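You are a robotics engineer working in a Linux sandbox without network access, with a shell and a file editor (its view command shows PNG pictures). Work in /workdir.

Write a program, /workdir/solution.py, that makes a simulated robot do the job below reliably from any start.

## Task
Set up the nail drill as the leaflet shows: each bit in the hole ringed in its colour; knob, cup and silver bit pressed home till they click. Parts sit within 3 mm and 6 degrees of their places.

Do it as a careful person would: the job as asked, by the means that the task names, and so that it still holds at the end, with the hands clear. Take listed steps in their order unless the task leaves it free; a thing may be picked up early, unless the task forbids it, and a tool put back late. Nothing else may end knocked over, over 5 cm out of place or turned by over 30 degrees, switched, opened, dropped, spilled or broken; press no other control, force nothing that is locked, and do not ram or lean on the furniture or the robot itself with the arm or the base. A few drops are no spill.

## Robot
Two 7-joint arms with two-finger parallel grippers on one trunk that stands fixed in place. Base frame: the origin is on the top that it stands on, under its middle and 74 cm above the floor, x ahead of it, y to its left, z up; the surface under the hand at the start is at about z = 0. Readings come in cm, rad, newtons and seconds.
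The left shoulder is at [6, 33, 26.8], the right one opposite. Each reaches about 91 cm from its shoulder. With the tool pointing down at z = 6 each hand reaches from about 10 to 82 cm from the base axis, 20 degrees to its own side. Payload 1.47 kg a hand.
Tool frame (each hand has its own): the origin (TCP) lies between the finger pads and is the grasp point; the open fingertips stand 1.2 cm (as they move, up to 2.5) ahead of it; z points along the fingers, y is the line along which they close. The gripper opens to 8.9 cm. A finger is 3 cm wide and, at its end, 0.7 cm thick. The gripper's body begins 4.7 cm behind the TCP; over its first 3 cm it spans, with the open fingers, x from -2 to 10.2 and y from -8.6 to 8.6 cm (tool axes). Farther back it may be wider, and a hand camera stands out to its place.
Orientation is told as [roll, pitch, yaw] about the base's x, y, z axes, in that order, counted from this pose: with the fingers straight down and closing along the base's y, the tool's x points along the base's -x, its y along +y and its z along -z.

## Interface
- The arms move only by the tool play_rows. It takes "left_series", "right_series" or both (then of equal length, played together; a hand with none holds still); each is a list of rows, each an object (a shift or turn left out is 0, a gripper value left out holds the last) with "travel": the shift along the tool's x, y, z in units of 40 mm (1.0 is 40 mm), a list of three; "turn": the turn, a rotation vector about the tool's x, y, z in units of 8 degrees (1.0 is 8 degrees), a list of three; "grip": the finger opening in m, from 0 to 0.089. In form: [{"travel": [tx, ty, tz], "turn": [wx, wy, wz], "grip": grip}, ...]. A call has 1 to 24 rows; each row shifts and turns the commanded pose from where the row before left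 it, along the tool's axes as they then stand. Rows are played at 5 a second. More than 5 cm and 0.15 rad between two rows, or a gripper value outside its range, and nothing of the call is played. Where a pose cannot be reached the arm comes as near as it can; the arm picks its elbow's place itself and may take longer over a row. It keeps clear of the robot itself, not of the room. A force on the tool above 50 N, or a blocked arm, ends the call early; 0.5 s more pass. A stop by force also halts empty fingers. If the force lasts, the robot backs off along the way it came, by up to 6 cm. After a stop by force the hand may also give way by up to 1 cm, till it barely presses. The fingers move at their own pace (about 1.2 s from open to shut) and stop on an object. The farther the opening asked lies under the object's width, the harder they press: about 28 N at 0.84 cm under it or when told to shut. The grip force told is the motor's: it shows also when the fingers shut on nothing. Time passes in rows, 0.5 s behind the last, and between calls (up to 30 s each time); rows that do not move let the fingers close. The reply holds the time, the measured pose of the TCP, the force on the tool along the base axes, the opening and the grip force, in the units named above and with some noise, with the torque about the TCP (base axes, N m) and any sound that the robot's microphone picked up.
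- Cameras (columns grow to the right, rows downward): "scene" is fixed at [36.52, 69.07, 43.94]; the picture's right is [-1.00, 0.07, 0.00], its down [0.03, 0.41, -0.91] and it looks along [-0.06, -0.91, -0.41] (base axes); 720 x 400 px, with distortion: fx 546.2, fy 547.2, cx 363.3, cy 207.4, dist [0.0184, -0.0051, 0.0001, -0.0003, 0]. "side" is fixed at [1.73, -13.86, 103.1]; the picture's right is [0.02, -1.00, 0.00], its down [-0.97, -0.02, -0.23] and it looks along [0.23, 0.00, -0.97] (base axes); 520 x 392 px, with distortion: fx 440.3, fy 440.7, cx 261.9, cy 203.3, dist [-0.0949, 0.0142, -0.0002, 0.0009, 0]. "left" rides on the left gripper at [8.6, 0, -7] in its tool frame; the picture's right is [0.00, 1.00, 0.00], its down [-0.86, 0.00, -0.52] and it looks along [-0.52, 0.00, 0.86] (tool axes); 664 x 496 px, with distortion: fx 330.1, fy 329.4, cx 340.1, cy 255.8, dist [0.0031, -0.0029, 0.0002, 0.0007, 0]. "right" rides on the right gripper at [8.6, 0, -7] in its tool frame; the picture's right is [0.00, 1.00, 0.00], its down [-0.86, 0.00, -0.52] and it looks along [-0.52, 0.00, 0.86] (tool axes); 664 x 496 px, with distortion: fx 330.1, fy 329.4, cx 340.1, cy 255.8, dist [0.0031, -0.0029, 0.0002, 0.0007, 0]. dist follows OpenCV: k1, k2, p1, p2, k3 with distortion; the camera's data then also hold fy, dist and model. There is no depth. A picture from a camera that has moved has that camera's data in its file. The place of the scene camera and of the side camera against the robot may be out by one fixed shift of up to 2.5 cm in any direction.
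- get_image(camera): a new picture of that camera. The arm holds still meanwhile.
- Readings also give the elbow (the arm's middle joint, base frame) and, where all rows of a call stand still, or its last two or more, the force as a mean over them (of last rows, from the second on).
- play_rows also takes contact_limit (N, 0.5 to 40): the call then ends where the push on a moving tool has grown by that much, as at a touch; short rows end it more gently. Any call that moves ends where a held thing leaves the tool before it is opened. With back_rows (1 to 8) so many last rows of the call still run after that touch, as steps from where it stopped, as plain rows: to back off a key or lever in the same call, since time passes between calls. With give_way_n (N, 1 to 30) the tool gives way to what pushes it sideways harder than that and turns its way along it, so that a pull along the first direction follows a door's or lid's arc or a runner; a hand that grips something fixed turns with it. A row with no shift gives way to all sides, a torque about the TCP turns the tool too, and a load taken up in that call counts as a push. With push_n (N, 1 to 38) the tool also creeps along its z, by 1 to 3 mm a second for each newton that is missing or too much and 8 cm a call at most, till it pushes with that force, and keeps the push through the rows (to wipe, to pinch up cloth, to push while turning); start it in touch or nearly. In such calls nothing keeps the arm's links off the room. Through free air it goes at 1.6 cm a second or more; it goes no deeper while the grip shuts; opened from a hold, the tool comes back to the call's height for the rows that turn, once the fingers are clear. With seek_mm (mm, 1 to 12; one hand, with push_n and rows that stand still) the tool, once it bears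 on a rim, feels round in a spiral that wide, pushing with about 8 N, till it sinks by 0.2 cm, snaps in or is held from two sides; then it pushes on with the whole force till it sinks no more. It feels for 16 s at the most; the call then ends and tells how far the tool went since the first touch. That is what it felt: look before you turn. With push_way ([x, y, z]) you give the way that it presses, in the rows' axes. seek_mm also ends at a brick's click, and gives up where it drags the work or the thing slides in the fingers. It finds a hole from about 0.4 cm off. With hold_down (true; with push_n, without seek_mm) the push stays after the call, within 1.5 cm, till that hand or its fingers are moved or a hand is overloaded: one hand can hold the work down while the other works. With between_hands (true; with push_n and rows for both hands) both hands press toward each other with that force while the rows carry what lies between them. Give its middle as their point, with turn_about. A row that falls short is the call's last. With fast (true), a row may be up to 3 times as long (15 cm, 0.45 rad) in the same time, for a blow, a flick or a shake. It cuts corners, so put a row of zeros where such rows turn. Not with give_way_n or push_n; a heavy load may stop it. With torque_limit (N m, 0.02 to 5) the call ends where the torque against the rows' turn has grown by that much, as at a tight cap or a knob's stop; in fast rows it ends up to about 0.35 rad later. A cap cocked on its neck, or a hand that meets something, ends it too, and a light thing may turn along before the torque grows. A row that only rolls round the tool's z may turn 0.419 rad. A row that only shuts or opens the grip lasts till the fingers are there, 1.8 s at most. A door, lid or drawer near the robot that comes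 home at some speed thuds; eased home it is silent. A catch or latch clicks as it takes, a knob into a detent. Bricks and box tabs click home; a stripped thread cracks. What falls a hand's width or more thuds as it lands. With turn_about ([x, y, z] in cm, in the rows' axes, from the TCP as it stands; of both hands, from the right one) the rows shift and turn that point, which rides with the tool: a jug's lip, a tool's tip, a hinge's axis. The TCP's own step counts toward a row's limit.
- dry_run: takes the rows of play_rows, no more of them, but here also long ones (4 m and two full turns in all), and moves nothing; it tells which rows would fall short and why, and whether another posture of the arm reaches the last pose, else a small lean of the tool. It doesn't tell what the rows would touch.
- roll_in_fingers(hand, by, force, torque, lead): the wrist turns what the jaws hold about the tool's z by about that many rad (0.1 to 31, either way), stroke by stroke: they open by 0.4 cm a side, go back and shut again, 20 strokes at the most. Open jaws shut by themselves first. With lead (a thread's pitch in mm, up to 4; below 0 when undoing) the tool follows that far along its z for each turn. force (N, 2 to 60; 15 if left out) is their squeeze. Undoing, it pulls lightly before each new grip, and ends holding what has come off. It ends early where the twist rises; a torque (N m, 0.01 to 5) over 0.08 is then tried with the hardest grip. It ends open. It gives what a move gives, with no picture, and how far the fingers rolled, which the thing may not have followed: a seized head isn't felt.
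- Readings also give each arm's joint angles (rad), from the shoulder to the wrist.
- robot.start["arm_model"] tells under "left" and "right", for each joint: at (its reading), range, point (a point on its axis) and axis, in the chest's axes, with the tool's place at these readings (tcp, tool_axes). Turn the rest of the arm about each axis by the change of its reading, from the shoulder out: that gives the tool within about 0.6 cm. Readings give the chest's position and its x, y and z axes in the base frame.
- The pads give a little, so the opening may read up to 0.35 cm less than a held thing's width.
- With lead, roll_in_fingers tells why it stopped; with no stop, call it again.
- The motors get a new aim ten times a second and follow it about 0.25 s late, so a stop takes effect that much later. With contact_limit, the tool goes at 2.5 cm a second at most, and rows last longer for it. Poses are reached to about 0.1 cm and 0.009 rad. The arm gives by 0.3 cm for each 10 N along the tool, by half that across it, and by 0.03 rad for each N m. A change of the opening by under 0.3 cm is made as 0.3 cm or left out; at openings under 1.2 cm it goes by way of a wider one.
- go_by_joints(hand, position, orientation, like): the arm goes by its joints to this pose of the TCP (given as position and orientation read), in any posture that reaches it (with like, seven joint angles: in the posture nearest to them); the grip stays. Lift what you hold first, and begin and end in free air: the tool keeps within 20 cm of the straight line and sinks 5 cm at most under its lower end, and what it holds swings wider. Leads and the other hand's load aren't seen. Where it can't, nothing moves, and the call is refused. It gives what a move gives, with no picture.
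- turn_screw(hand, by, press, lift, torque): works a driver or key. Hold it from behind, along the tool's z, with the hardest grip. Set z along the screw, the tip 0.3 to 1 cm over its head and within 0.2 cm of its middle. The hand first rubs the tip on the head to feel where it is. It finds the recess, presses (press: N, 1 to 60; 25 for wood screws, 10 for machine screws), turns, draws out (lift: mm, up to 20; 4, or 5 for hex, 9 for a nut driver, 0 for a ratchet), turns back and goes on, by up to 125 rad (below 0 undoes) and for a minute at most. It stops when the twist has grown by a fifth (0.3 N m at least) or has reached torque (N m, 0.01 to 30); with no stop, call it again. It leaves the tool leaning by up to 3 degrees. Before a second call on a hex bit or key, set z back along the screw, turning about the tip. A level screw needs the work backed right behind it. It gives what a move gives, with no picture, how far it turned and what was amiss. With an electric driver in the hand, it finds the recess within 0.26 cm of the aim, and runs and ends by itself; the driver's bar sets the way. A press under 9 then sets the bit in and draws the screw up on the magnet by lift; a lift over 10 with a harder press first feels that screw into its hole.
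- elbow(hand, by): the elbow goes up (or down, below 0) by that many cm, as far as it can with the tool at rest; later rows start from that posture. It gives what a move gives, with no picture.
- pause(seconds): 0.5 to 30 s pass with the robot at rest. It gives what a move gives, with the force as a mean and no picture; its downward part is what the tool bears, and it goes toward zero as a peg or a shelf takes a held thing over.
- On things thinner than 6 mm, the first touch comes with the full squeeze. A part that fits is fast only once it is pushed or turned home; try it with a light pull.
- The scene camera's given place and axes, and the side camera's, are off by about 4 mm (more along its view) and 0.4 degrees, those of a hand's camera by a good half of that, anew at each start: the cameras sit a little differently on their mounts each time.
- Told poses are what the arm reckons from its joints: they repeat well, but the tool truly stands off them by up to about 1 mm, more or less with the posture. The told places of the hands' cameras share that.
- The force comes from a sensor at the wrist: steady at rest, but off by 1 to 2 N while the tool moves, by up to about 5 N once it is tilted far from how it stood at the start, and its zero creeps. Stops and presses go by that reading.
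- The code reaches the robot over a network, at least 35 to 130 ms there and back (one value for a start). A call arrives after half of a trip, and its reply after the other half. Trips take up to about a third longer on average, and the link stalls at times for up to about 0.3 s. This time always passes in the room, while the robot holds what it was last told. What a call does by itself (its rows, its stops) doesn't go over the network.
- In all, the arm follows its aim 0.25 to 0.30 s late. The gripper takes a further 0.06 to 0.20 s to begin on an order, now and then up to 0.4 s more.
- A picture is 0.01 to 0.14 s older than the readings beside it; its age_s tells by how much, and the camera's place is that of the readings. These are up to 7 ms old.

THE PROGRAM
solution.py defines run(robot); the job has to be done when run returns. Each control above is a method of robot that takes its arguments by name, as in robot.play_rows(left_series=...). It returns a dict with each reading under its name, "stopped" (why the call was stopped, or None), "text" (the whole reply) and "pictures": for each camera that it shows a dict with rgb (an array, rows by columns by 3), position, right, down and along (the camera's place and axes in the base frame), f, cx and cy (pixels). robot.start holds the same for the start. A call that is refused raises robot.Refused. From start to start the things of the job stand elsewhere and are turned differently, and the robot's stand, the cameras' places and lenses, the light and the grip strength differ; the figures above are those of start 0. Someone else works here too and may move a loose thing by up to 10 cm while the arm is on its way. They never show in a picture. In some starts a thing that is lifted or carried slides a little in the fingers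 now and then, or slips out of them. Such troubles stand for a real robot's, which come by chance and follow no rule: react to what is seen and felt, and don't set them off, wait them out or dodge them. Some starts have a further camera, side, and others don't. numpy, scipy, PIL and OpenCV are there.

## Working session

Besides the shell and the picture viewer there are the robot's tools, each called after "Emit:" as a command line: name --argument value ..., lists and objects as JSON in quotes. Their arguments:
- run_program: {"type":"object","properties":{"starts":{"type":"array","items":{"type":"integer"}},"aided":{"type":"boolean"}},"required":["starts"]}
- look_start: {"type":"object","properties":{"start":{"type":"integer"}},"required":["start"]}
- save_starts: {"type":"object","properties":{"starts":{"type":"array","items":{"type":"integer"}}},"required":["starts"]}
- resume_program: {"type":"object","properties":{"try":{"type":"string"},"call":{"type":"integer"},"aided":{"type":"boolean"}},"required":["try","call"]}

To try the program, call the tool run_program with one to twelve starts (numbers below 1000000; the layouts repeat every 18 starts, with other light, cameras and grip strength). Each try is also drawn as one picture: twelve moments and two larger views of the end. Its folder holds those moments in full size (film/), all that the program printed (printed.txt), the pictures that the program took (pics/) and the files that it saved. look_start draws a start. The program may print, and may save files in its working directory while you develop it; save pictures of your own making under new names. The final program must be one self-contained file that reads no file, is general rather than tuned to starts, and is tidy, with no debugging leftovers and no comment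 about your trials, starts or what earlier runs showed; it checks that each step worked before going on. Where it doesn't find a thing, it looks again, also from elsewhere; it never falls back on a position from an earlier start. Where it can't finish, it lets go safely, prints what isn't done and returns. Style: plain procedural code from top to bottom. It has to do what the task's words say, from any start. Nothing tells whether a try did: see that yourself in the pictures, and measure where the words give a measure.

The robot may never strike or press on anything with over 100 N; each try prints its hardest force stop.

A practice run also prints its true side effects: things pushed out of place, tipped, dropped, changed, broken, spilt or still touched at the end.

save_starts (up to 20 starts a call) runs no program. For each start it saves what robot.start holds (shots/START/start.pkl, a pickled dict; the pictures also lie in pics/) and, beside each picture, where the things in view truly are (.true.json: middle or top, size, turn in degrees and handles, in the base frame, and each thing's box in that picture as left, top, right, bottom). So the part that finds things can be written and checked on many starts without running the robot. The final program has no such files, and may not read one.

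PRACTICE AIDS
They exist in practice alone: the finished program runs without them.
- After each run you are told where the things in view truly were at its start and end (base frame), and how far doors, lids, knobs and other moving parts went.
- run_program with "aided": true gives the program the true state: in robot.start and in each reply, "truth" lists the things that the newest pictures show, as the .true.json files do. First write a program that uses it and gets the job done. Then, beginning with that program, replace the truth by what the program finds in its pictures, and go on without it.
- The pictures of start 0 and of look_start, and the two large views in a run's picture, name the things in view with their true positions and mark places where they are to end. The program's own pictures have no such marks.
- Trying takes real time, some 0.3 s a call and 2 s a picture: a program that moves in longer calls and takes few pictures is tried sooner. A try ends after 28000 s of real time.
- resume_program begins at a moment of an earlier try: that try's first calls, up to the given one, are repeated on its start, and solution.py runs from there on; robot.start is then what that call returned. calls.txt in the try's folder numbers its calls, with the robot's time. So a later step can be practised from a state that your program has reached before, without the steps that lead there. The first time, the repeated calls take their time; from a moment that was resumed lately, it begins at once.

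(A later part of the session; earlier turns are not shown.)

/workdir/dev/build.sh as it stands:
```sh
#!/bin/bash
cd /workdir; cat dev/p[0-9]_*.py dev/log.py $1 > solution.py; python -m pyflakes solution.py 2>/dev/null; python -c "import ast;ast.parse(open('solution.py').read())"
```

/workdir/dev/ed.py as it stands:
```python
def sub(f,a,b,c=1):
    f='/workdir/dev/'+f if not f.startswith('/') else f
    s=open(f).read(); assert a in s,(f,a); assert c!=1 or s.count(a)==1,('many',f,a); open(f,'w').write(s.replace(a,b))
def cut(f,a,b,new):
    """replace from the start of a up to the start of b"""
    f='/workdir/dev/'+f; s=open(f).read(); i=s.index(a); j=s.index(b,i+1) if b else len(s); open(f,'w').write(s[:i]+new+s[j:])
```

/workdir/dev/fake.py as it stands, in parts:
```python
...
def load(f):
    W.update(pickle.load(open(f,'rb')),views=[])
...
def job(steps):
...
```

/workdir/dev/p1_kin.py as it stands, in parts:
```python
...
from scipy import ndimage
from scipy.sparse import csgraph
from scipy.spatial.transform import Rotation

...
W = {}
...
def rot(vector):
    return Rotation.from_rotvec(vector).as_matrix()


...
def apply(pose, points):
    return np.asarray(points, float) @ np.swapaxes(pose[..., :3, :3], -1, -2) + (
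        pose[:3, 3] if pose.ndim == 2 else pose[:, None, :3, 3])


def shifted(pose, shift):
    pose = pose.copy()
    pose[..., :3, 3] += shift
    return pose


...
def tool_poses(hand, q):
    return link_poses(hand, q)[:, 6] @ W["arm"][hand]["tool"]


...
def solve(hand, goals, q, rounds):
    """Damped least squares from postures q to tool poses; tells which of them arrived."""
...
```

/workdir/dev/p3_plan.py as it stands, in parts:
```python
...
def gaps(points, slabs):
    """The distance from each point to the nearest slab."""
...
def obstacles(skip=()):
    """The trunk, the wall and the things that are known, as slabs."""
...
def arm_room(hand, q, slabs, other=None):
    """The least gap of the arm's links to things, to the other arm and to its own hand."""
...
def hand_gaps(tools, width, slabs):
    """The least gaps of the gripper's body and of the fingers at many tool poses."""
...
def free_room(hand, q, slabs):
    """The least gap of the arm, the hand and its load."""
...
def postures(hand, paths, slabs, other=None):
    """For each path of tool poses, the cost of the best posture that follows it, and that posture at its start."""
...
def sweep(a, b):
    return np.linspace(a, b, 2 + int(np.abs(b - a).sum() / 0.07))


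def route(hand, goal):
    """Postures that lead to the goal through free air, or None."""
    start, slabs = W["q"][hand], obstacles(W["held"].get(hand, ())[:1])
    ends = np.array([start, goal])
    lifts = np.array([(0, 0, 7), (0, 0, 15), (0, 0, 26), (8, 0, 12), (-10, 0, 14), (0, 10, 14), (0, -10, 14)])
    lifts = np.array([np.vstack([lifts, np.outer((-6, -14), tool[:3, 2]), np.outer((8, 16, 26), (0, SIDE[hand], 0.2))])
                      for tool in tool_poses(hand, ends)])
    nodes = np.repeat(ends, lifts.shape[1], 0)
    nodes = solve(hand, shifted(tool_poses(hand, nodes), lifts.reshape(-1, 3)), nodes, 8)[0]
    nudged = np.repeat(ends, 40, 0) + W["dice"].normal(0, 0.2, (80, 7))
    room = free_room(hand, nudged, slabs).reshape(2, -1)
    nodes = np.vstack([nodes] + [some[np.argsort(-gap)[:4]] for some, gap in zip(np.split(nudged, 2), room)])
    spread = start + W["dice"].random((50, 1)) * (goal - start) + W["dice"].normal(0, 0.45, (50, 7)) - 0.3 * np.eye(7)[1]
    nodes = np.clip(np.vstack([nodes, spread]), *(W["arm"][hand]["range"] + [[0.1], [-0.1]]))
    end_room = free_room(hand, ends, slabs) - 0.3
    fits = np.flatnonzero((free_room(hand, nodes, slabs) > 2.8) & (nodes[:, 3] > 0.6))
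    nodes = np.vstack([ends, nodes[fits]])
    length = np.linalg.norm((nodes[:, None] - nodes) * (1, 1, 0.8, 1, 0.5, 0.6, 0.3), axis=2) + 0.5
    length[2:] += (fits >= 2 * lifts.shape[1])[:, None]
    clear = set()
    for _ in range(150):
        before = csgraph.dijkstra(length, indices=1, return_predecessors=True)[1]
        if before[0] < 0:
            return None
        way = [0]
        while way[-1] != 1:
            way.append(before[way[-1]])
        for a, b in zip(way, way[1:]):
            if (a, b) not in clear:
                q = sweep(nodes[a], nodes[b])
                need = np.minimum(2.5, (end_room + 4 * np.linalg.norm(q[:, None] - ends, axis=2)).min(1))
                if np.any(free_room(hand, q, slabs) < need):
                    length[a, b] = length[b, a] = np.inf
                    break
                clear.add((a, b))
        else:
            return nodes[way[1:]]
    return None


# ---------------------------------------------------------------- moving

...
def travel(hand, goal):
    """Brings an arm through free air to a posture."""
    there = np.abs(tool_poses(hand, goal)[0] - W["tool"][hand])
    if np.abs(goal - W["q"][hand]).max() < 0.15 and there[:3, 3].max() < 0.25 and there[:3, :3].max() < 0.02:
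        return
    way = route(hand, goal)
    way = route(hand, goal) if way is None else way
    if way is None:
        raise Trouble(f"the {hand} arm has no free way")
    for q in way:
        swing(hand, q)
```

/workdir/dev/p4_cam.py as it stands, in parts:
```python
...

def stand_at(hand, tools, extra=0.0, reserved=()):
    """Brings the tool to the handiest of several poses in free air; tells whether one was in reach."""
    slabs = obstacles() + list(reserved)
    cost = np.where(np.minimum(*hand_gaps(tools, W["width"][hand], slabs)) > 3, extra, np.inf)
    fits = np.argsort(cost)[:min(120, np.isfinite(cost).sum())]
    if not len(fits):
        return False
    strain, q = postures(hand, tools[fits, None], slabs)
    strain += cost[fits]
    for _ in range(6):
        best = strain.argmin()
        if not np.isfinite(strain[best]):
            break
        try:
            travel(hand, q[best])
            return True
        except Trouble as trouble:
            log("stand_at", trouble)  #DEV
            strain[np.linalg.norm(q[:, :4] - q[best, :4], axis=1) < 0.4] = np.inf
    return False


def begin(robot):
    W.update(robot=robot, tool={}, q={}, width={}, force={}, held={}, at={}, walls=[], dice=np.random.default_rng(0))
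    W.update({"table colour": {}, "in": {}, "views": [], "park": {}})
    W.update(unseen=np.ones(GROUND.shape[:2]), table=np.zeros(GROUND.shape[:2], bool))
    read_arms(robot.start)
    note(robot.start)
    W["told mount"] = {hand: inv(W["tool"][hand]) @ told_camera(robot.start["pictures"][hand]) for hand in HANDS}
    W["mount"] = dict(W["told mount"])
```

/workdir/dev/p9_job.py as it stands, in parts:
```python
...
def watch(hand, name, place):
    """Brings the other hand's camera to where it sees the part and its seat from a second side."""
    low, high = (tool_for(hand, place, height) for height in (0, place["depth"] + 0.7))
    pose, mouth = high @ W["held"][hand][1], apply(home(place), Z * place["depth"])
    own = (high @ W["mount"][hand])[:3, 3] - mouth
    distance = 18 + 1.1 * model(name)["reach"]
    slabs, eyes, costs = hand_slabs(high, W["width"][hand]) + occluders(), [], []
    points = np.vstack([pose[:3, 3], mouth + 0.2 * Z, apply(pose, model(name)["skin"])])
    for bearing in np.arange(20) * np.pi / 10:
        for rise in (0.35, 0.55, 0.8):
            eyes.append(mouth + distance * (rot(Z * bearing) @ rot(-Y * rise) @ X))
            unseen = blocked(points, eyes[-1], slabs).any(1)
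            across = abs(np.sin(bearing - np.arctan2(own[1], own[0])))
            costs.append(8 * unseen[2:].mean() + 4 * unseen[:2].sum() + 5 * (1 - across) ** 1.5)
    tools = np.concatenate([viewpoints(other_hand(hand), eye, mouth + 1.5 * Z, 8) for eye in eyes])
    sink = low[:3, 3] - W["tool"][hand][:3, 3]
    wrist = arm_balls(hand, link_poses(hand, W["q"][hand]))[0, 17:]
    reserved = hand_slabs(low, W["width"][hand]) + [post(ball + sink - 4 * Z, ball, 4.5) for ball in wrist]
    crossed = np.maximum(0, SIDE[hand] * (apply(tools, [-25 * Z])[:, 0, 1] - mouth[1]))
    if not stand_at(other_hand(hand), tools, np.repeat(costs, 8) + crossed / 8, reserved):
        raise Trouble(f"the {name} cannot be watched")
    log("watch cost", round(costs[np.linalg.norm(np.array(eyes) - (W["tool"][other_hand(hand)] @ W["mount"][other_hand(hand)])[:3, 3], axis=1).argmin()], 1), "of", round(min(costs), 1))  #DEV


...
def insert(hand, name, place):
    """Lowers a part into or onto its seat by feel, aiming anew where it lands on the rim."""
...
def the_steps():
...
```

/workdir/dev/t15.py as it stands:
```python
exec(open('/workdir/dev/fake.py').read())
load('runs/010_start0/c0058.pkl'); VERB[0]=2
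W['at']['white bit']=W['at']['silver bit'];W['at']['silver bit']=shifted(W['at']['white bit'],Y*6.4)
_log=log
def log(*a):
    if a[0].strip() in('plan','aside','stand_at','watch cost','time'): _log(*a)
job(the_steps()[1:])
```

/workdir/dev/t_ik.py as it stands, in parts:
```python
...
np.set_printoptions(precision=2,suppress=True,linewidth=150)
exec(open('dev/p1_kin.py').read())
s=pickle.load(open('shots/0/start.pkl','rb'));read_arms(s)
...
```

```bash
cd /workdir && python - <<'E'
import sys; sys.path.insert(0,'/workdir/dev')
from ed import *
sub('p1_kin.py','from scipy.sparse import csgraph\n','')
cut('p3_plan.py','def route(','# ---------------------------------------------------------------- moving','''def route(hand, goal):
    """Postures that lead to the goal through free air, or None; a tree of free moves grows from either end."""
    start, slabs, dice = W["q"][hand], obstacles(W["held"].get(hand, ())[:1]), W["dice"]
    ends = np.array([start, goal])
    end_room = free_room(hand, ends, slabs) - 0.3

    def advance(a, b):
        steps = sweep(a, b)
        for first in range(0, len(steps), 30):
            q = steps[first:first + 30]
            need = np.minimum(2.5, (end_room + 4 * np.linalg.norm(q[:, None] - ends, axis=2)).min(1))
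            tight = np.flatnonzero(free_room(hand, q, slabs) < need)
            if len(tight):
                return steps[int(0.7 * max(0, first + tight[0] - 1))], False
        return b, True

    def grow(tree, aim):
        way = min(tree, key=lambda way: np.linalg.norm((way[-1] - aim) * (1, 1, 0.8, 1, 0.5, 0.6, 0.3)))
        q, arrived = advance(way[-1], aim)
        if arrived or np.abs(q - way[-1]).max() > 0.04:
            tree.append(way + [q])
        return arrived

    trees = [[start]], [[goal]]
    lifts = np.array([[7 * Z, -7 * tool[:3, 2], 16 * Z] for tool in tool_poses(hand, ends)]).transpose(1, 0, 2).reshape(-1, 3)
    aims = solve(hand, shifted(tool_poses(hand, np.tile(ends, (3, 1))), lifts), np.tile(ends, (3, 1)), 8)[0]
    spread = start + dice.random((400, 1)) * (goal - start) - 0.3 * np.eye(7)[1]
    spread += dice.normal(0, np.linspace(0.2, 1, 400)[:, None], (400, 7))
    spread = np.clip(spread, *(W["arm"][hand]["range"] + [[0.15], [-0.15]]))
    aims = np.vstack([ends, aims, spread[(free_room(hand, spread, slabs) > 5) & (spread[:, 3] > 0.6)][:150]])
    for count, aim in enumerate(aims):
        one, other = trees[count % 2], trees[1 - count % 2]
        grow(one, aim)
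        if grow(other, one[-1][-1]):
            way, short = trees[0][-1] + trees[1][-1][-2::-1], [0]
            while short[-1] < len(way) - 1:
                skips = (i for i in range(len(way) - 1, short[-1] + 1, -1) if advance(way[short[-1]], way[i])[1])
                short.append(next(skips, short[-1] + 1))
            return [way[i] for i in short[1:]]
    return None


''')
sub('p3_plan.py','''    way = route(hand, goal) if way is None else way
''','')
E
python dev/t15.py
```

```text
plan red bit left 1.5 [-2.19  0.    2.34] z[0.707 0.    0.707] yaw180.0
aside red bit 2.4 [64.   15.86  2.85] z[-0.    -0.809 -0.588] yaw-90.0
the red bit has to be taken anew
plan red bit left 4.0 [-2.39  0.    3.36] z[ 0.956  0.    -0.292] yaw0.0
watch cost 1.7 of 1.5
time red bit 2.0 {'swing': 12}
plan blue bit left 4.1 [-2.18  0.    4.12] z[ 0.676  0.    -0.737] yaw180.0
watch cost 2.5 of 1.6
time blue bit 1.3 {'swing': 8}
plan green bit right 0.3 [-0.    0.    5.21] z[ 0.  0. -1.] yaw180.0
watch cost 6.3 of 4.7
time green bit 1.4 {'swing': 10}
plan yellow bit right 0.3 [-0.    0.    5.36] z[ 0.  0. -1.] yaw180.0
watch cost 4.9 of 4.4
time yellow bit 1.3 {'swing': 9}
plan pink bit right 0.9 [-0.    0.    4.95] z[ 0.  0. -1.] yaw180.0
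   noroute left [[-0.76, -0.8, -0.03, 2.26, -0.02, 1.69, -1.57], [2.55, 0.86, -0.83, 2.85, 0.81, -0.85, 0.71]] room [9.441 1.199] arm [10.441  2.199] [21.96 49.98 38.01] z[ 0.003 -0.001 -1.   ] yaw-45.1 -> [25.08 -4.64 10.87] z[ 0.752 -0.55  -0.363] yaw-35.7 1.3
```

```bash
cd /workdir && sed -i 's/VERB\[0\]=2/VERB[0]=1/' dev/t15.py && python dev/t15.py | cut -c1-200 | tail -n +13
```

```text
plan yellow bit right 0.3 [-0.    0.    5.36] z[ 0.  0. -1.] yaw180.0
watch cost 4.9 of 4.4
time yellow bit 1.4 {'swing': 9}
plan pink bit right 0.9 [-0.    0.    4.95] z[ 0.  0. -1.] yaw180.0
   noroute left [[-0.76, -0.8, -0.03, 2.26, -0.02, 1.69, -1.57], [2.55, 0.86, -0.83, 2.85, 0.81, -0.85, 0.71]] room [9.441 1.199] arm [10.441  2.199] [21.96 49.98 38.01] z[ 0.003 -0.001 -1.   ] yaw-45
stand_at the left arm has no free way
   noroute left [[-0.76, -0.8, -0.03, 2.26, -0.02, 1.69, -1.57], [1.76, 0.82, -0.04, 1.8, 1.94, -1.22, 0.07]] room [9.441 0.337] arm [10.441  1.337] [21.96 49.98 38.01] z[ 0.003 -0.001 -1.   ] yaw-45.
stand_at the left arm has no free way
   noroute left [[-0.76, -0.8, -0.03, 2.26, -0.02, 1.69, -1.57], [1.86, 0.41, -0.21, 2.21, -1.25, 1.22, 2.58]] room [9.441 1.344] arm [10.441  2.344] [21.96 49.98 38.01] z[ 0.003 -0.001 -1.   ] yaw-45
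stand_at the left arm has no free way
the pink bit cannot be watched
   noroute left [[-0.76, -0.8, -0.03, 2.26, -0.02, 1.69, -1.57], [2.55, 0.86, -0.83, 2.85, 0.81, -0.85, 0.71]] room [9.441 1.199] arm [10.441  2.199] [21.96 49.98 38.01] z[ 0.003 -0.001 -1.   ] yaw-45
stand_at the left arm has no free way
   noroute left [[-0.76, -0.8, -0.03, 2.26, -0.02, 1.69, -1.57], [1.76, 0.82, -0.04, 1.8, 1.94, -1.22, 0.07]] room [9.441 0.337] arm [10.441  1.337] [21.96 49.98 38.01] z[ 0.003 -0.001 -1.   ] yaw-45.
stand_at the left arm has no free way
   noroute left [[-0.76, -0.8, -0.03, 2.26, -0.02, 1.69, -1.57], [1.86, 0.41, -0.21, 2.21, -1.25, 1.22, 2.58]] room [9.441 1.344] arm [10.441  2.344] [21.96 49.98 38.01] z[ 0.003 -0.001 -1.   ] yaw-45
stand_at the left arm has no free way
the pink bit cannot be watched
   noroute left [[-0.76, -0.8, -0.03, 2.26, -0.02, 1.69, -1.57], [2.55, 0.86, -0.83, 2.85, 0.81, -0.85, 0.71]] room [9.441 1.199] arm [10.441  2.199] [21.96 49.98 38.01] z[ 0.003 -0.001 -1.   ] yaw-45
stand_at the left arm has no free way
   noroute left [[-0.76, -0.8, -0.03, 2.26, -0.02, 1.69, -1.57], [1.76, 0.82, -0.04, 1.8, 1.94, -1.22, 0.07]] room [9.441 0.337] arm [10.441  1.337] [21.96 49.98 38.01] z[ 0.003 -0.001 -1.   ] yaw-45.
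stand_at the left arm has no free way
   noroute left [[-0.76, -0.8, -0.03, 2.26, -0.02, 1.69, -1.57], [1.86, 0.41, -0.21, 2.21, -1.25, 1.22, 2.58]] room [9.441 1.344] arm [10.441  2.344] [21.96 49.98 38.01] z[ 0.003 -0.001 -1.   ] yaw-45
stand_at the left arm has no free way
the pink bit cannot be watched
   noroute left [[-0.76, -0.8, -0.03, 2.26, -0.02, 1.69, -1.57], [2.55, 0.86, -0.83, 2.85, 0.81, -0.85, 0.71]] room [9.441 1.199] arm [10.441  2.199] [21.96 49.98 38.01] z[ 0.003 -0.001 -1.   ] yaw-45
stand_at the left arm has no free way
   noroute left [[-0.76, -0.8, -0.03, 2.26, -0.02, 1.69, -1.57], [1.76, 0.82, -0.04, 1.8, 1.94, -1.22, 0.07]] room [9.441 0.337] arm [10.441  1.337] [21.96 49.98 38.01] z[ 0.003 -0.001 -1.   ] yaw-45.
stand_at the left arm has no free way
   noroute left [[-0.76, -0.8, -0.03, 2.26, -0.02, 1.69, -1.57], [1.86, 0.41, -0.21, 2.21, -1.25, 1.22, 2.58]] room [9.441 1.344] arm [10.441  2.344] [21.96 49.98 38.01] z[ 0.003 -0.001 -1.   ] yaw-45
stand_at the left arm has no free way
the pink bit cannot be watched
FAIL the pink bit could not be set in
time pink bit 19.1 {'swing': 10}
plan white bit left 0.5 [-0.   0.   5.1] z[ 0.  0. -1.] yaw180.0
   noroute right [[-0.76, -0.8, -0.04, 2.26, -0.02, 1.69, -1.57], [1.63, 0.19, 0.03, 2.4, -0.93, 1.43, -2.24]] room [9.462 0.17 ] arm [10.462  1.17 ] [ 22.01 -50.04  37.97] z[ 0.006  0.005 -1.   ] yaw
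stand_at the right arm has no free way
   noroute right [[-0.76, -0.8, -0.04, 2.26, -0.02, 1.69, -1.57], [1.62, 0.63, -0.05, 1.9, -0.67, 1.77, 1.27]] room [9.462 1.095] arm [10.462  2.095] [ 22.01 -50.04  37.97] z[ 0.006  0.005 -1.   ] yaw
stand_at the right arm has no free way
   noroute right [[-0.76, -0.8, -0.04, 2.26, -0.02, 1.69, -1.57], [1.94, 1.02, -0.83, 1.54, -0.1, 1.77, 2.33]] room [9.462 2.35 ] arm [10.462  3.35 ] [ 22.01 -50.04  37.97] z[ 0.006  0.005 -1.   ] yaw
stand_at the right arm has no free way
   noroute right [[-0.76, -0.8, -0.04, 2.26, -0.02, 1.69, -1.57], [1.89, 0.56, -0.47, 1.94, -0.46, 1.57, 1.94]] room [9.462 0.709] arm [10.462  1.709] [ 22.01 -50.04  37.97] z[ 0.006  0.005 -1.   ] ya
stand_at the right arm has no free way
   noroute right [[-0.76, -0.8, -0.04, 2.26, -0.02, 1.69, -1.57], [1.81, 1.34, -1.02, 1.15, 0.13, 2.11, 0.75]] room [9.462 1.953] arm [10.462  2.953] [ 22.01 -50.04  37.97] z[ 0.006  0.005 -1.   ] yaw
stand_at the right arm has no free way
   noroute right [[-0.76, -0.8, -0.04, 2.26, -0.02, 1.69, -1.57], [-1.7, -1.81, 1.01, 0.8, 1.17, 2.64, 1.4]] room [9.462 2.744] arm [10.462  3.744] [ 22.01 -50.04  37.97] z[ 0.006  0.005 -1.   ] yaw45
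stand_at the right arm has no free way
the white bit cannot be watched
   noroute right [[-0.76, -0.8, -0.04, 2.26, -0.02, 1.69, -1.57], [1.63, 0.19, 0.03, 2.4, -0.93, 1.43, -2.24]] room [9.462 0.17 ] arm [10.462  1.17 ] [ 22.01 -50.04  37.97] z[ 0.006  0.005 -1.   ] yaw
stand_at the right arm has no free way
   noroute right [[-0.76, -0.8, -0.04, 2.26, -0.02, 1.69, -1.57], [1.62, 0.63, -0.05, 1.9, -0.67, 1.77, 1.27]] room [9.462 1.095] arm [10.462  2.095] [ 22.01 -50.04  37.97] z[ 0.006  0.005 -1.   ] yaw
stand_at the right arm has no free way
   noroute right [[-0.76, -0.8, -0.04, 2.26, -0.02, 1.69, -1.57], [1.94, 1.02, -0.83, 1.54, -0.1, 1.77, 2.33]] room [9.462 2.35 ] arm [10.462  3.35 ] [ 22.01 -50.04  37.97] z[ 0.006  0.005 -1.   ] yaw
stand_at the right arm has no free way
   noroute right [[-0.76, -0.8, -0.04, 2.26, -0.02, 1.69, -1.57], [1.89, 0.56, -0.47, 1.94, -0.46, 1.57, 1.94]] room [9.462 0.709] arm [10.462  1.709] [ 22.01 -50.04  37.97] z[ 0.006  0.005 -1.   ] ya
stand_at the right arm has no free way
   noroute right [[-0.76, -0.8, -0.04, 2.26, -0.02, 1.69, -1.57], [1.81, 1.34, -1.02, 1.15, 0.13, 2.11, 0.75]] room [9.462 1.953] arm [10.462  2.953] [ 22.01 -50.04  37.97] z[ 0.006  0.005 -1.   ] yaw
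stand_at the right arm has no free way
   noroute right [[-0.76, -0.8, -0.04, 2.26, -0.02, 1.69, -1.57], [-1.7, -1.81, 1.01, 0.8, 1.17, 2.64, 1.4]] room [9.462 2.744] arm [10.462  3.744] [ 22.01 -50.04  37.97] z[ 0.006  0.005 -1.   ] yaw45
stand_at the right arm has no free way
the white bit cannot be watched
   noroute right [[-0.76, -0.8, -0.04, 2.26, -0.02, 1.69, -1.57], [1.63, 0.19, 0.03, 2.4, -0.93, 1.43, -2.24]] room [9.462 0.17 ] arm [10.462  1.17 ] [ 22.01 -50.04  37.97] z[ 0.006  0.005 -1.   ] yaw
stand_at the right arm has no free way
   noroute right [[-0.76, -0.8, -0.04, 2.26, -0.02, 1.69, -1.57], [1.62, 0.63, -0.05, 1.9, -0.67, 1.77, 1.27]] room [9.462 1.095] arm [10.462  2.095] [ 22.01 -50.04  37.97] z[ 0.006  0.005 -1.   ] yaw
stand_at the right arm has no free way
   noroute right [[-0.76, -0.8, -0.04, 2.26, -0.02, 1.69, -1.57], [1.94, 1.02, -0.83, 1.54, -0.1, 1.77, 2.33]] room [9.462 2.35 ] arm [10.462  3.35 ] [ 22.01 -50.04  37.97] z[ 0.006  0.005 -1.   ] yaw
stand_at the right arm has no free way
   noroute right [[-0.76, -0.8, -0.04, 2.26, -0.02, 1.69, -1.57], [1.89, 0.56, -0.47, 1.94, -0.46, 1.57, 1.94]] room [9.462 0.709] arm [10.462  1.709] [ 22.01 -50.04  37.97] z[ 0.006  0.005 -1.   ] ya
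stand_at the right arm has no free way
   noroute right [[-0.76, -0.8, -0.04, 2.26, -0.02, 1.69, -1.57], [1.81, 1.34, -1.02, 1.15, 0.13, 2.11, 0.75]] room [9.462 1.953] arm [10.462  2.953] [ 22.01 -50.04  37.97] z[ 0.006  0.005 -1.   ] yaw
stand_at the right arm has no free way
   noroute right [[-0.76, -0.8, -0.04, 2.26, -0.02, 1.69, -1.57], [-1.7, -1.81, 1.01, 0.8, 1.17, 2.64, 1.4]] room [9.462 2.744] arm [10.462  3.744] [ 22.01 -50.04  37.97] z[ 0.006  0.005 -1.   ] yaw45
stand_at the right arm has no free way
the white bit cannot be watched
   noroute right [[-0.76, -0.8, -0.04, 2.26, -0.02, 1.69, -1.57], [1.63, 0.19, 0.03, 2.4, -0.93, 1.43, -2.24]] room [9.462 0.17 ] arm [10.462  1.17 ] [ 22.01 -50.04  37.97] z[ 0.006  0.005 -1.   ] yaw
stand_at the right arm has no free way
   noroute right [[-0.76, -0.8, -0.04, 2.26, -0.02, 1.69, -1.57], [1.62, 0.63, -0.05, 1.9, -0.67, 1.77, 1.27]] room [9.462 1.095] arm [10.462  2.095] [ 22.01 -50.04  37.97] z[ 0.006  0.005 -1.   ] yaw
stand_at the right arm has no free way
   noroute right [[-0.76, -0.8, -0.04, 2.26, -0.02, 1.69, -1.57], [1.94, 1.02, -0.83, 1.54, -0.1, 1.77, 2.33]] room [9.462 2.35 ] arm [10.462  3.35 ] [ 22.01 -50.04  37.97] z[ 0.006  0.005 -1.   ] yaw
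stand_at the right arm has no free way
   noroute right [[-0.76, -0.8, -0.04, 2.26, -0.02, 1.69, -1.57], [1.89, 0.56, -0.47, 1.94, -0.46, 1.57, 1.94]] room [9.462 0.709] arm [10.462  1.709] [ 22.01 -50.04  37.97] z[ 0.006  0.005 -1.   ] ya
stand_at the right arm has no free way
   noroute right [[-0.76, -0.8, -0.04, 2.26, -0.02, 1.69, -1.57], [1.81, 1.34, -1.02, 1.15, 0.13, 2.11, 0.75]] room [9.462 1.953] arm [10.462  2.953] [ 22.01 -50.04  37.97] z[ 0.006  0.005 -1.   ] yaw
stand_at the right arm has no free way
   noroute right [[-0.76, -0.8, -0.04, 2.26, -0.02, 1.69, -1.57], [-1.7, -1.81, 1.01, 0.8, 1.17, 2.64, 1.4]] room [9.462 2.744] arm [10.462  3.744] [ 22.01 -50.04  37.97] z[ 0.006  0.005 -1.   ] yaw45
stand_at the right arm has no free way
the white bit cannot be watched
FAIL the white bit could not be set in
time white bit 33.1 {'swing': 6}
plan orange sleeve 1 left 2.5 [0.52 0.   3.4 ] z[-0.259  0.    -0.966] yaw180.0
watch cost 4.9 of 4.3
time orange sleeve 1 0.7 {'swing': 6}
plan purple sleeve 1 right 2.8 [-0.    0.    3.46] z[ 0.  0. -1.] yaw180.0
   noroute left [[-0.76, -0.8, -0.03, 2.26, -0.02, 1.69, -1.57], [1.86, 0.47, -0.17, 2.1, -1.21, 1.28, 2.53]] room [9.441 0.202] arm [10.441  1.202] [21.96 49.98 38.01] z[ 0.003 -0.001 -1.   ] yaw-45.
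stand_at the left arm has no free way
the purple sleeve 1 cannot be watched
   noroute left [[-0.76, -0.8, -0.03, 2.26, -0.02, 1.69, -1.57], [1.86, 0.47, -0.17, 2.1, -1.21, 1.28, 2.53]] room [9.441 0.202] arm [10.441  1.202] [21.96 49.98 38.01] z[ 0.003 -0.001 -1.   ] yaw-45.
stand_at the left arm has no free way
the purple sleeve 1 cannot be watched
   noroute left [[-0.76, -0.8, -0.03, 2.26, -0.02, 1.69, -1.57], [1.86, 0.47, -0.17, 2.1, -1.21, 1.28, 2.53]] room [9.441 0.202] arm [10.441  1.202] [21.96 49.98 38.01] z[ 0.003 -0.001 -1.   ] yaw-45.
stand_at the left arm has no free way
the purple sleeve 1 cannot be watched
   noroute left [[-0.76, -0.8, -0.03, 2.26, -0.02, 1.69, -1.57], [1.86, 0.47, -0.17, 2.1, -1.21, 1.28, 2.53]] room [9.441 0.202] arm [10.441  1.202] [21.96 49.98 38.01] z[ 0.003 -0.001 -1.   ] yaw-45.
stand_at the left arm has no free way
the purple sleeve 1 cannot be watched
FAIL the purple sleeve 1 could not be set in
time purple sleeve 1 6.8 {'swing': 7}
plan orange sleeve 2 right 1.6 [-0.    0.    3.46] z[ 0.  0. -1.] yaw180.0
the orange sleeve 2 cannot be watched
the orange sleeve 2 cannot be watched
the orange sleeve 2 cannot be watched
the orange sleeve 2 cannot be watched
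FAIL the orange sleeve 2 could not be set in
time orange sleeve 2 1.3 {'swing': 6}
plan purple sleeve 2 right 3.4 [0.52 0.   3.4 ] z[-0.259  0.    -0.966] yaw180.0
the purple sleeve 2 cannot be watched
the purple sleeve 2 cannot be watched
the purple sleeve 2 cannot be watched
the purple sleeve 2 cannot be watched
FAIL the purple sleeve 2 could not be set in
time purple sleeve 2 1.1 {'swing': 7}
plan hood left 0.5 [-0.    0.    5.36] z[ 0.  0. -1.] yaw180.0
watch cost 2.1 of 1.7
time hood 1.7 {'swing': 7}
plan knob right 2.4 [-0.5   0.    2.93] z[ 0.259  0.    -0.966] yaw180.0
   noroute left [[-0.76, -0.8, -0.03, 2.26, -0.02, 1.69, -1.57], [2.24, 0.66, -0.69, 2.65, 0.47, -0.93, 1.04]] room [9.441 1.085] arm [10.441  2.085] [21.96 49.98 38.01] z[ 0.003 -0.001 -1.   ] yaw-45
stand_at the left arm has no free way
the knob cannot be watched
   noroute left [[-0.76, -0.8, -0.03, 2.26, -0.02, 1.69, -1.57], [2.24, 0.66, -0.69, 2.65, 0.47, -0.93, 1.04]] room [9.441 1.085] arm [10.441  2.085] [21.96 49.98 38.01] z[ 0.003 -0.001 -1.   ] yaw-45
stand_at the left arm has no free way
the knob cannot be watched
watch cost 13.3 of 3.8
time knob 4.6 {'swing': 7}
plan brush right 0.4 [-0.    0.    5.81] z[ 0.  0. -1.] yaw180.0
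watch cost 5.2 of 4.1
time brush 1.9 {'swing': 12}
plan cup right 0.8 [-1.05  0.    2.22] z[0.866 0.    0.5  ] yaw180.0
aside cup 2.5 [56.01 13.99  3.  ] z[ 0.354 -0.354 -0.866] yaw-45.0
the cup has to be taken anew
plan cup right 2.0 [-1.43  0.    4.16] z[ 0.99   0.    -0.139] yaw0.0
   noroute left [[-0.76, -0.8, -0.03, 2.26, -0.02, 1.69, -1.57], [1.59, 0.19, -0.19, 2.34, -1.91, 0.66, -1.57]] room [9.441 1.845] arm [10.441  2.845] [21.96 49.98 38.01] z[ 0.003 -0.001 -1.   ] yaw-4
stand_at the left arm has no free way
watch cost 2.8 of 2.1
time cup 4.0 {'swing': 15}
plan handpiece right 1.5 [-1.6   0.    7.18] z[ 0.99   0.    -0.139] yaw0.0
watch cost 1.3 of 1.1
time handpiece 1.8 {'swing': 11}
plan silver bit left 0.2 [-0.    0.    5.24] z[ 0.  0. -1.] yaw180.0
watch cost 3.9 of 3.6
time silver bit 1.4 {'swing': 6}
```

```bash
cd /workdir && python - <<'E'
import sys; sys.path.insert(0,'/workdir/dev')
from ed import *
cut('p4_cam.py','def stand_at(','def begin(','''def stand_at(hand, tools, extra=0.0, reserved=()):
    """Brings the tool to the handiest of several poses in free air; tells whether one was in reach."""
    slabs = obstacles() + list(reserved)
    wrists = apply(tools, [-25 * Z])[:, 0]
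    fits = (np.minimum(*hand_gaps(tools, W["width"][hand], slabs)) > 3) & (gaps(wrists, slabs) > 5)
    fits &= np.linalg.norm(wrists - W["arm"][hand]["point"][0], axis=1) < 70
    extra = np.where(fits, extra, np.inf)
    waiting = np.argsort(extra)[:fits.sum()]
    cost, q = np.full(len(tools), np.inf), np.zeros((len(tools), 7))
    for _ in range(8):
        while len(waiting) and extra[waiting[0]] + 0.7 < cost.min():
            these, waiting = waiting[:60], waiting[60:]
            cost[these], q[these] = postures(hand, tools[these, None], slabs)
            cost[these] += extra[these] + np.clip(5 - arm_room(hand, q[these], slabs), 0, 5)
        best = cost.argmin()
        if not np.isfinite(cost[best]):
            break
        try:
            travel(hand, q[best])
            return True
        except Trouble as trouble:
            log("stand_at", trouble)  #DEV
            cost[np.linalg.norm(q[:, :4] - q[best, :4], axis=1) < 0.5] = np.inf
    return False


''')
sub('p9_job.py','''        for rise in (0.35, 0.55, 0.8):
            eyes.append(mouth + distance * (rot(Z * bearing) @ rot(-Y * rise) @ X))
''','''        for rise, farther in ((0.35, 0), (0.55, 0), (0.8, 0), (0.45, 8), (0.7, 8)):
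            eyes.append(mouth + (distance + farther) * (rot(Z * bearing) @ rot(-Y * rise) @ X))
''')
sub('p9_job.py','''            costs.append(8 * unseen[2:].mean() + 4 * unseen[:2].sum() + 5 * (1 - across) ** 1.5)''',
'''            costs.append(6 * unseen[2:].mean() + 4 * unseen[:2].sum() + 5 * (1 - across) ** 1.5 + farther / 5)''')
E
cat > dev/t15.py <<'E'
exec(open('/workdir/dev/fake.py').read())
load('runs/010_start0/c0058.pkl')
W['at']['white bit']=W['at']['silver bit'];W['at']['silver bit']=shifted(W['at']['white bit'],Y*6.4)
brief(the_steps()[1:])
E
cat >> dev/fake.py <<'E'
def brief(steps):
    global log,print
    out=[];_p=print
    def log(*a):
        k=a[0].strip()
        if k=='plan': out.append(f"{a[1][:4]}:{a[2][0]}{a[3]}")
        if k=='aside': out.append(f"ASIDE{a[2]}")
        if k=='stand_at': out.append('x')
        if k=='watch cost': out.append(f"w{a[1]}/{a[3]}")
        if k=='TROUBLE' and 'anew' not in str(a[1]): out.append(f"[{a[1]}]")
        if k=='time': out.append(f"({a[2]:.0f}s) |")
    print=lambda *a: out.append('FAIL') if a[0]=='FAIL' else None
    job(steps);print=_p;print(' '.join(out))
E
python dev/t15.py
```

```text
red :l1.5 ASIDE2.4 red :l4.0 w1.4/1.2 (2s) | blue:l4.1 w2.9/1.3 (1s) | gree:l0.3 w6.2/4.3 (1s) | yell:l0.2 w6.3/3.3 (1s) | pink:l1.0 w5.3/3.4 (1s) | whit:l0.3 w5.2/3.2 (2s) | oran:l2.4 w5.8/3.5 (2s) | purp:r2.8 w6.2/4.0 (1s) | oran:r1.4 w6.0/4.0 (1s) | purp:r3.2 w6.0/4.0 (1s) | hood:l0.4 w3.5/1.5 (1s) | knob:r2.4 w5.1/3.2 (1s) | brus:r0.4 w5.0/3.1 (1s) | cup:r0.8 ASIDE2.2 cup:r1.8 w3.5/1.7 (2s) | hand:r1.5 w1.1/0.9 (2s) | silv:l0.2 w3.0/2.7 (1s) |
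```

```bash
cd /workdir && dev/build.sh && cat > dev/lg.sh <<'E'
#!/bin/bash
# lg.sh run [pattern]  : the essentials of a log
grep -E "${2:-PLACED|TROUBLE|GAVE|inserted|press|Error|line [0-9]|aside|REFUSED|STOP.*(50|block|left the)}" /workdir/runs/$1/log.txt | sed -E 's/^\[ *([0-9]+)[^]]*\] */\1 /' | cut -c1-${3:-170}
E
chmod +x dev/lg.sh
```

```text
(no output)
```

Emit:
run_program --starts '[0]' --aided true

```text
start 0: the program ran to its end; ended at 155 s after 89 calls; force stops 0; side effects: drill red is still touched; picture: runs/011_start0/film.png
truly, at the start (base frame, cm): bit block middle [19.1, 13.6, 1.7], turned -96.0 degrees; green bullet bit middle [36.4, 12.8, 3.0], turned 91.0 degrees; yellow barrel bit middle [36.2, 22.4, 2.8], turned 91.0 degrees; pink cone bit middle [36.5, 6.4, 2.8], turned 91.0 degrees; blue ball bit middle [6.2, -7.1, 0.4], turned 63.0 degrees; white flame bit middle [36.4, 9.6, 2.8], turned 91.0 degrees; red drum bit middle [62.1, 4.4, 0.6], turned -24.0 degrees; wire brush middle [36.5, 3.3, 3.7], turned 91.0 degrees; orange sanding sleeve middle [39.8, -20.1, 1.0], turned 155.0 degrees; orange sanding sleeve middle [19.6, -16.3, 1.0], turned 48.0 degrees; purple sanding sleeve middle [15.2, -20.1, 1.0], turned 161.0 degrees; purple sanding sleeve middle [22.6, -47.7, 1.0], turned 38.0 degrees; clear hood middle [46.0, 12.8, 2.8], turned -81.0 degrees; drill handpiece middle [38.2, -36.1, 1.8], turned -21.0 degrees; speed knob middle [17.9, -52.0, 0.9], turned 120.0 degrees; charging cup middle [14.1, -8.6, 1.8], turned -48.0 degrees
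truly, at the end (base frame, cm): bit block middle [32.5, -11.1, 6.1], turned -90.0 degrees; green bullet bit middle [36.4, 12.8, 3.0], turned 91.0 degrees; yellow barrel bit middle [36.2, 22.4, 2.8], turned 91.0 degrees; pink cone bit middle [36.5, 6.4, 2.8], turned 91.0 degrees; blue ball bit middle [6.2, -7.1, 0.4], turned 63.0 degrees; white flame bit middle [36.4, 9.6, 2.8], turned 91.0 degrees; red drum bit middle [46.0, 37.7, 21.1], turned -46.0 degrees; wire brush middle [36.5, 3.3, 3.7], turned 91.0 degrees; orange sanding sleeve middle [39.8, -20.1, 1.0], turned 155.0 degrees; orange sanding sleeve middle [19.6, -16.3, 1.0], turned 48.0 degrees; purple sanding sleeve middle [15.2, -20.1, 1.0], turned 161.0 degrees; purple sanding sleeve middle [22.6, -47.7, 1.0], turned 38.0 degrees; clear hood middle [46.0, 12.8, 2.8], turned -81.0 degrees; drill handpiece middle [38.2, -36.1, 1.8], turned -21.0 degrees; speed knob middle [17.9, -52.0, 0.9], turned 120.0 degrees; charging cup middle [14.1, -8.6, 1.8], turned -48.0 degrees
the red bit has to be taken anew
the red bit is not where it was
the left arm has no way there: it found no way there; nothing moved
the left arm has no way there: it found no way there; nothing moved
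```

```bash
cd /workdir && sed -n '/plan red/,$p' runs/011_start0/log.txt | cut -c1-330 | sed -E 's/^\[ *([0-9]+)[^]]*\] */\1 /'; grep -E "rack " runs/011_start0/log.txt | cut -c1-150; ls runs/011_start0/v*
```

```text
60 plan red bit left 1.9 [-2.23  0.    3.1 ] z[0.95 0.   0.31] yaw0.0
61 go_b r 0  [22.11, -49.95, 38.0] F [0.1, -0.2, -0.1] w 5.68 g 0.0  dq0.06 q[-0.7 -0.8 -0.1  2.3 -0.   1.7 -2.3]  
62 play l 1  [20.62, -2.57, 16.6] F [0.7, -2.8, -2.4] w 2.75 g 0.0   
63 go_b l 0  [46.77, 22.7, 23.95] F [0.8, 0.1, 0.1] w 2.75 g 0.1  dq0.03 q[ 0.6 -0.3 -0.1  2.4 -0.8  1.   0.1]  
64 go_b l 0  [61.65, 3.1, 7.25] F [-0.6, -0.9, -1.1] w 2.75 g 0.0  dq0.01 q[0.2 0.8 0.2 1.4 0.2 1.  1.4]  
65 look left [61.67  3.06  7.27] z[-0.14 -0.27 -0.95] yaw63.1
65 recheck red bit 0.66 [63.04  5.93  0.6 ] z[-0.46 -0.89  0.  ] yaw-27.2 -> [62.94  5.98  0.6 ] z[-0.41 -0.91  0.  ] yaw-24.1
66 play l 1  [61.61, 3.26, 6.26] F [-0.5, -1.0, -1.1] w 2.75 g 0.1   
67 play l 15 {'contact_limit': 5} [61.75, 3.13, 2.86] F [-0.7, -0.8, -0.4] w 2.75 g 0.2  STOP stopped in row 15 (left hand): the force on the tool changed by as much as was asked; the  
67 pick landing [ 0.07 -0.02  0.03]
68 play l 1  [61.75, 3.13, 2.88] F [-0.5, -1.0, -0.5] w 1.19 g 28.3   
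69 play l 6  [61.67, 3.09, 7.33] F [-0.5, -1.1, -1.3] w 1.19 g 27.6   
69 aside red bit 3.0 [45.37 37.37  3.01] z[-0.32 -0.32 -0.89] yaw45.0
70 go_b l 0  [45.36, 37.43, 7.53] F [-0.8, -1.4, -1.1] w 1.19 g 27.5  dq0.01 q[-0.4  0.3  0.2  2.1  0.2  1.1  0.4]  
71 play l 18 {'contact_limit': 4} [45.4, 37.28, 2.92] F [-1.0, -1.2, -0.9] w 1.19 g 27.9  STOP stopped in row 17 (left hand): the force on the tool changed by as much as was asked; the  
72 play l 1  [45.41, 37.28, 2.94] F [-0.9, -1.7, -1.0] w 1.83 g 0.0   
73 play l 6  [45.32, 37.35, 7.54] F [-1.0, -0.9, -1.5] w 1.88 g 0.0   
73 TROUBLE the red bit has to be taken anew
73 plan red bit left 2.3 [-1.83  0.    4.28] z[ 0.96  0.   -0.29] yaw0.0
74 play l 1  [45.31, 37.34, 7.51] F [-0.7, -1.3, -1.3] w 2.75 g 0.0   
75 go_b l 0  [44.53, 36.34, 7.23] F [0.0, 0.0, 0.1] w 2.75 g 0.1  dq0.12 q[-0.4 -0.   0.3  2.6 -0.2  0.4 -2.3]  
76 look left [44.54 36.38  7.21] z[ 0.1   0.1  -0.99] yaw-135.3
76 recheck red bit 0.33 [47.33 39.19  0.23] z[-0.7  -0.7   0.16] yaw-134.6 -> None
76 recheck red bit 0.33 [47.33 39.19  0.23] z[-0.7  -0.7   0.16] yaw-134.6 -> None
76 TROUBLE the red bit is not where it was
76 hunt ['red bit'] [46.  38.   0.5]
77 go_b l 0  [46.04, 33.88, 21.59] F [0.1, 0.1, 0.1] w 2.75 g 0.0  dq0.01 q[ 0.  -0.2 -0.   2.3 -0.1  1.1 -1.5]  
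78 look left [46.01 33.88 21.58] z[-0.    0.07 -1.  ] yaw-90.0
78 found red bit 0.66 [47.21 39.14  0.6 ] z[-0.71 -0.71  0.  ] yaw-45.0
78 plan red bit left 4.4 [-2.15  0.    4.17] z[ 0.67  0.   -0.74] yaw180.0
79 go_b l 0  [54.43, 22.15, 11.17] F [0.6, -1.4, -0.6] w 2.75 g 0.0  dq0.08 q[ 0.2  0.1  0.1  2.5  0.6  0.1 -0.8]  
80 go_b l 0  [44.27, 36.17, 7.24] F [1.1, 0.3, -0.2] w 2.75 g 0.0  dq0.01 q[ 0.5  0.4  0.1  2.7  1.4 -0.9 -0.1]  
81 look left [44.33 36.16  7.27] z[ 0.53  0.52 -0.67] yaw45.0
81 recheck red bit 0.72 [47.21 39.14  0.6 ] z[-0.71 -0.71  0.  ] yaw-45.0 -> [47.35 39.17  0.6 ] z[-0.71 -0.7   0.  ] yaw-45.4
82 play l 1  [44.35, 36.27, 6.08] F [1.2, 0.2, 0.0] w 2.75 g 0.0   
83 play l 15 {'contact_limit': 5} [44.36, 36.26, 2.81] F [1.1, 0.0, 0.7] w 2.75 g 0.2  STOP stopped in row 15 (left hand): the force on the tool changed by as much as was asked; the  
83 pick landing [-0.03  0.02  0.06]
84 play l 1  [44.36, 36.26, 2.82] F [1.1, -0.1, 0.2] w 1.16 g 28.1   
85 play l 6  [44.37, 36.14, 7.37] F [1.1, 0.1, 0.0] w 1.16 g 28.1   
86 go_b l 0  [44.37, 36.14, 23.38] F [1.2, -0.1, 0.0] w 1.16 g 28.4  dq0.02 q[ 0.4 -0.1  0.1  2.4  2.  -0.9 -1. ]  
86 REFUSED go_by_joints it found no way there; nothing moved {'hand': 'left', 'position': [46.148538463682186, -7.320803144200596, 26.845738513549485], 'orientation': [-0.7614002120953389, 0.566992858107096, 1.3036548880420782], 'like': [0.8716419914899467, -0.034582915521587876, -0.012182519878135734
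86 TROUBLE the left arm has no way there: it found no way there; nothing moved
86 REFUSED go_by_joints it found no way there; nothing moved {'hand': 'left', 'position': [46.148538463682186, -7.320803144200596, 26.845738513549485], 'orientation': [-0.7614002120953389, 0.566992858107096, 1.3036548880420782], 'like': [0.8716419914899467, -0.034582915521587876, -0.012182519878135734
86 TROUBLE the left arm has no way there: it found no way there; nothing moved
86 GAVE UP the red bit could not be set in
86 REFUSED go_by_joints it found no way there; nothing moved {'hand': 'left', 'position': [56.66693905463545, 37.75883757674178, 41.46823353482788], 'orientation': [-0.7216658374049617, 0.8129942924005986, 2.017646154130363], 'like': [-0.16710256410256413, -0.44062393162393165, 0.0274957264957265, 2.3
86 Traceback (most recent call last):
  File "solution.py", line 613, in swing
    reply = note(W["robot"].go_by_joints(hand=hand, position=places[-1].tolist(), orientation=angles.tolist(),
                 ~~~~~~~~~~~~~~~~~~~~~~~^^^^^^^^^^^^^^^^^^^^^^^^^^^^^^^^^^^^^^^^^^^^^^^^^^^^^^^^^^^^^^^^^^^^^^
                                         like=goal.tolist()))
                                         ^^^^^^^^^^^^^^^^^^^
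  File "solution.py", line 1784, in call
    r = getattr(self.r, name)(**k)
    return self._answer()
           ~~~~~~~~~~~~^^
Refused: it found no way there; nothing moved

During handling of the above exception, another exception occurred:

Traceback (most recent call last):
  File "solution.py", line 1755, in run
    park(hand)
    ~~~~^^^^^^
  File "solution.py", line 1263, in park
    return travel(hand, W["park"][hand])
  File "solution.py", line 630, in travel
    swing(hand, q)
    ~~~~~^^^^^^^^^
  File "solution.py", line 609, in swing
    swing(hand, q[len(q) // 2])
    ~~~~~^^^^^^^^^^^^^^^^^^^^^^
  File "solution.py", line 616, in swing
    raise Trouble(f"the {hand} arm has no way there: {refusal}")
<run_path>.Trouble: the left arm has no way there: it found no way there; nothing moved

[  24   30.6    44 cpu   8] found rack 0.65 [36.21 14.41  0.  ] z[0. 0. 1.] yaw91.0
[  27   49.4    75 cpu  25]   rack green bit [0.77]
[  27   49.4    75 cpu  25]   rack yellow bit [0.77]
[  27   49.4    75 cpu  25]   rack pink bit [0.18 0.64]
[  27   49.4    75 cpu  25]   rack brush [0.44]
[  27   49.4    75 cpu  25]   rack red bit []
[  27   49.4    75 cpu  25]   rack blue bit []
[  27   49.4    75 cpu  25]   rack white bit [0.65 0.35 0.25 0.29]
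[  27   49.4    75 cpu  25]   rack silver bit [0.48 0.21 0.22]
[  44   85.6   131 cpu  35]     track base [   0.72    0.91 1899.71] first 0.72 moved [-0.05 -0.02  0.03] [0.   0.   0.08]
[  44   85.6   132 cpu  36]     track block [   0.75    0.93 2462.86] first 0.75 moved [-0.01  0.    0.11] [ 0.01 -0.22  0.  ]
[  47   89.2   140 cpu  37]     track base [   0.69    0.89 1714.7 ] first 0.69 moved [-0.03 -0.01  0.02] [ 0.    0.   -0.05]
[  47   89.2   140 cpu  37]     track block [   0.72    0.91 2480.79] first 0.72 moved [-0.03  0.    0.  ] [-0.17 -0.17 -0.  ]
[  51   93.2   149 cpu  38]     track base [   0.69    0.89 1618.93] first 0.69 moved [ 0.03 -0.01  0.  ] [0.   0.   0.01]
[  51   93.2   150 cpu  38]     track block [   0.72    0.91 2487.83] first 0.72 moved [ 0.02 -0.01 -0.03] [-0.01  0.22  0.05]
[  55   97.9   159 cpu  39]     track base [   0.66    0.86 1711.69] first 0.66 moved [-0.02 -0.    0.01] [0.   0.   0.01]
[  55   97.9   160 cpu  39]     track block [   0.7     0.88 2488.88] first 0.7 moved [ 0.   -0.01  0.03] [ 0.09 -0.08  0.03]
[  60  105.3   173 cpu  40]     track base [   0.73    0.91 1930.69] first 0.73 moved [ 0.02 -0.01 -0.  ] [ 0.    0.   -0.09]
[  60  105.3   173 cpu  40]     track block [   0.76    0.95 2504.98] first 0.76 moved [-0.01  0.06  0.03] [ 0.21 -0.01  0.17]
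runs/011_start0/v0002.pkl
runs/011_start0/v0004.pkl
runs/011_start0/v0006.pkl
runs/011_start0/v0009.pkl
runs/011_start0/v0011.pkl
runs/011_start0/v0013.pkl
runs/011_start0/v0016.pkl
runs/011_start0/v0018.pkl
runs/011_start0/v0020.pkl
runs/011_start0/v0022.pkl
runs/011_start0/v0026.pkl
runs/011_start0/v0027.pkl
runs/011_start0/v0030.pkl
runs/011_start0/v0033.pkl
runs/011_start0/v0043.pkl
runs/011_start0/v0044.pkl
runs/011_start0/v0046.pkl
runs/011_start0/v0047.pkl
runs/011_start0/v0050.pkl
runs/011_start0/v0051.pkl
runs/011_start0/v0054.pkl
runs/011_start0/v0055.pkl
runs/011_start0/v0059.pkl
runs/011_start0/v0060.pkl
runs/011_start0/v0065.pkl
runs/011_start0/v0076.pkl
runs/011_start0/v0078.pkl
runs/011_start0/v0081.pkl
```

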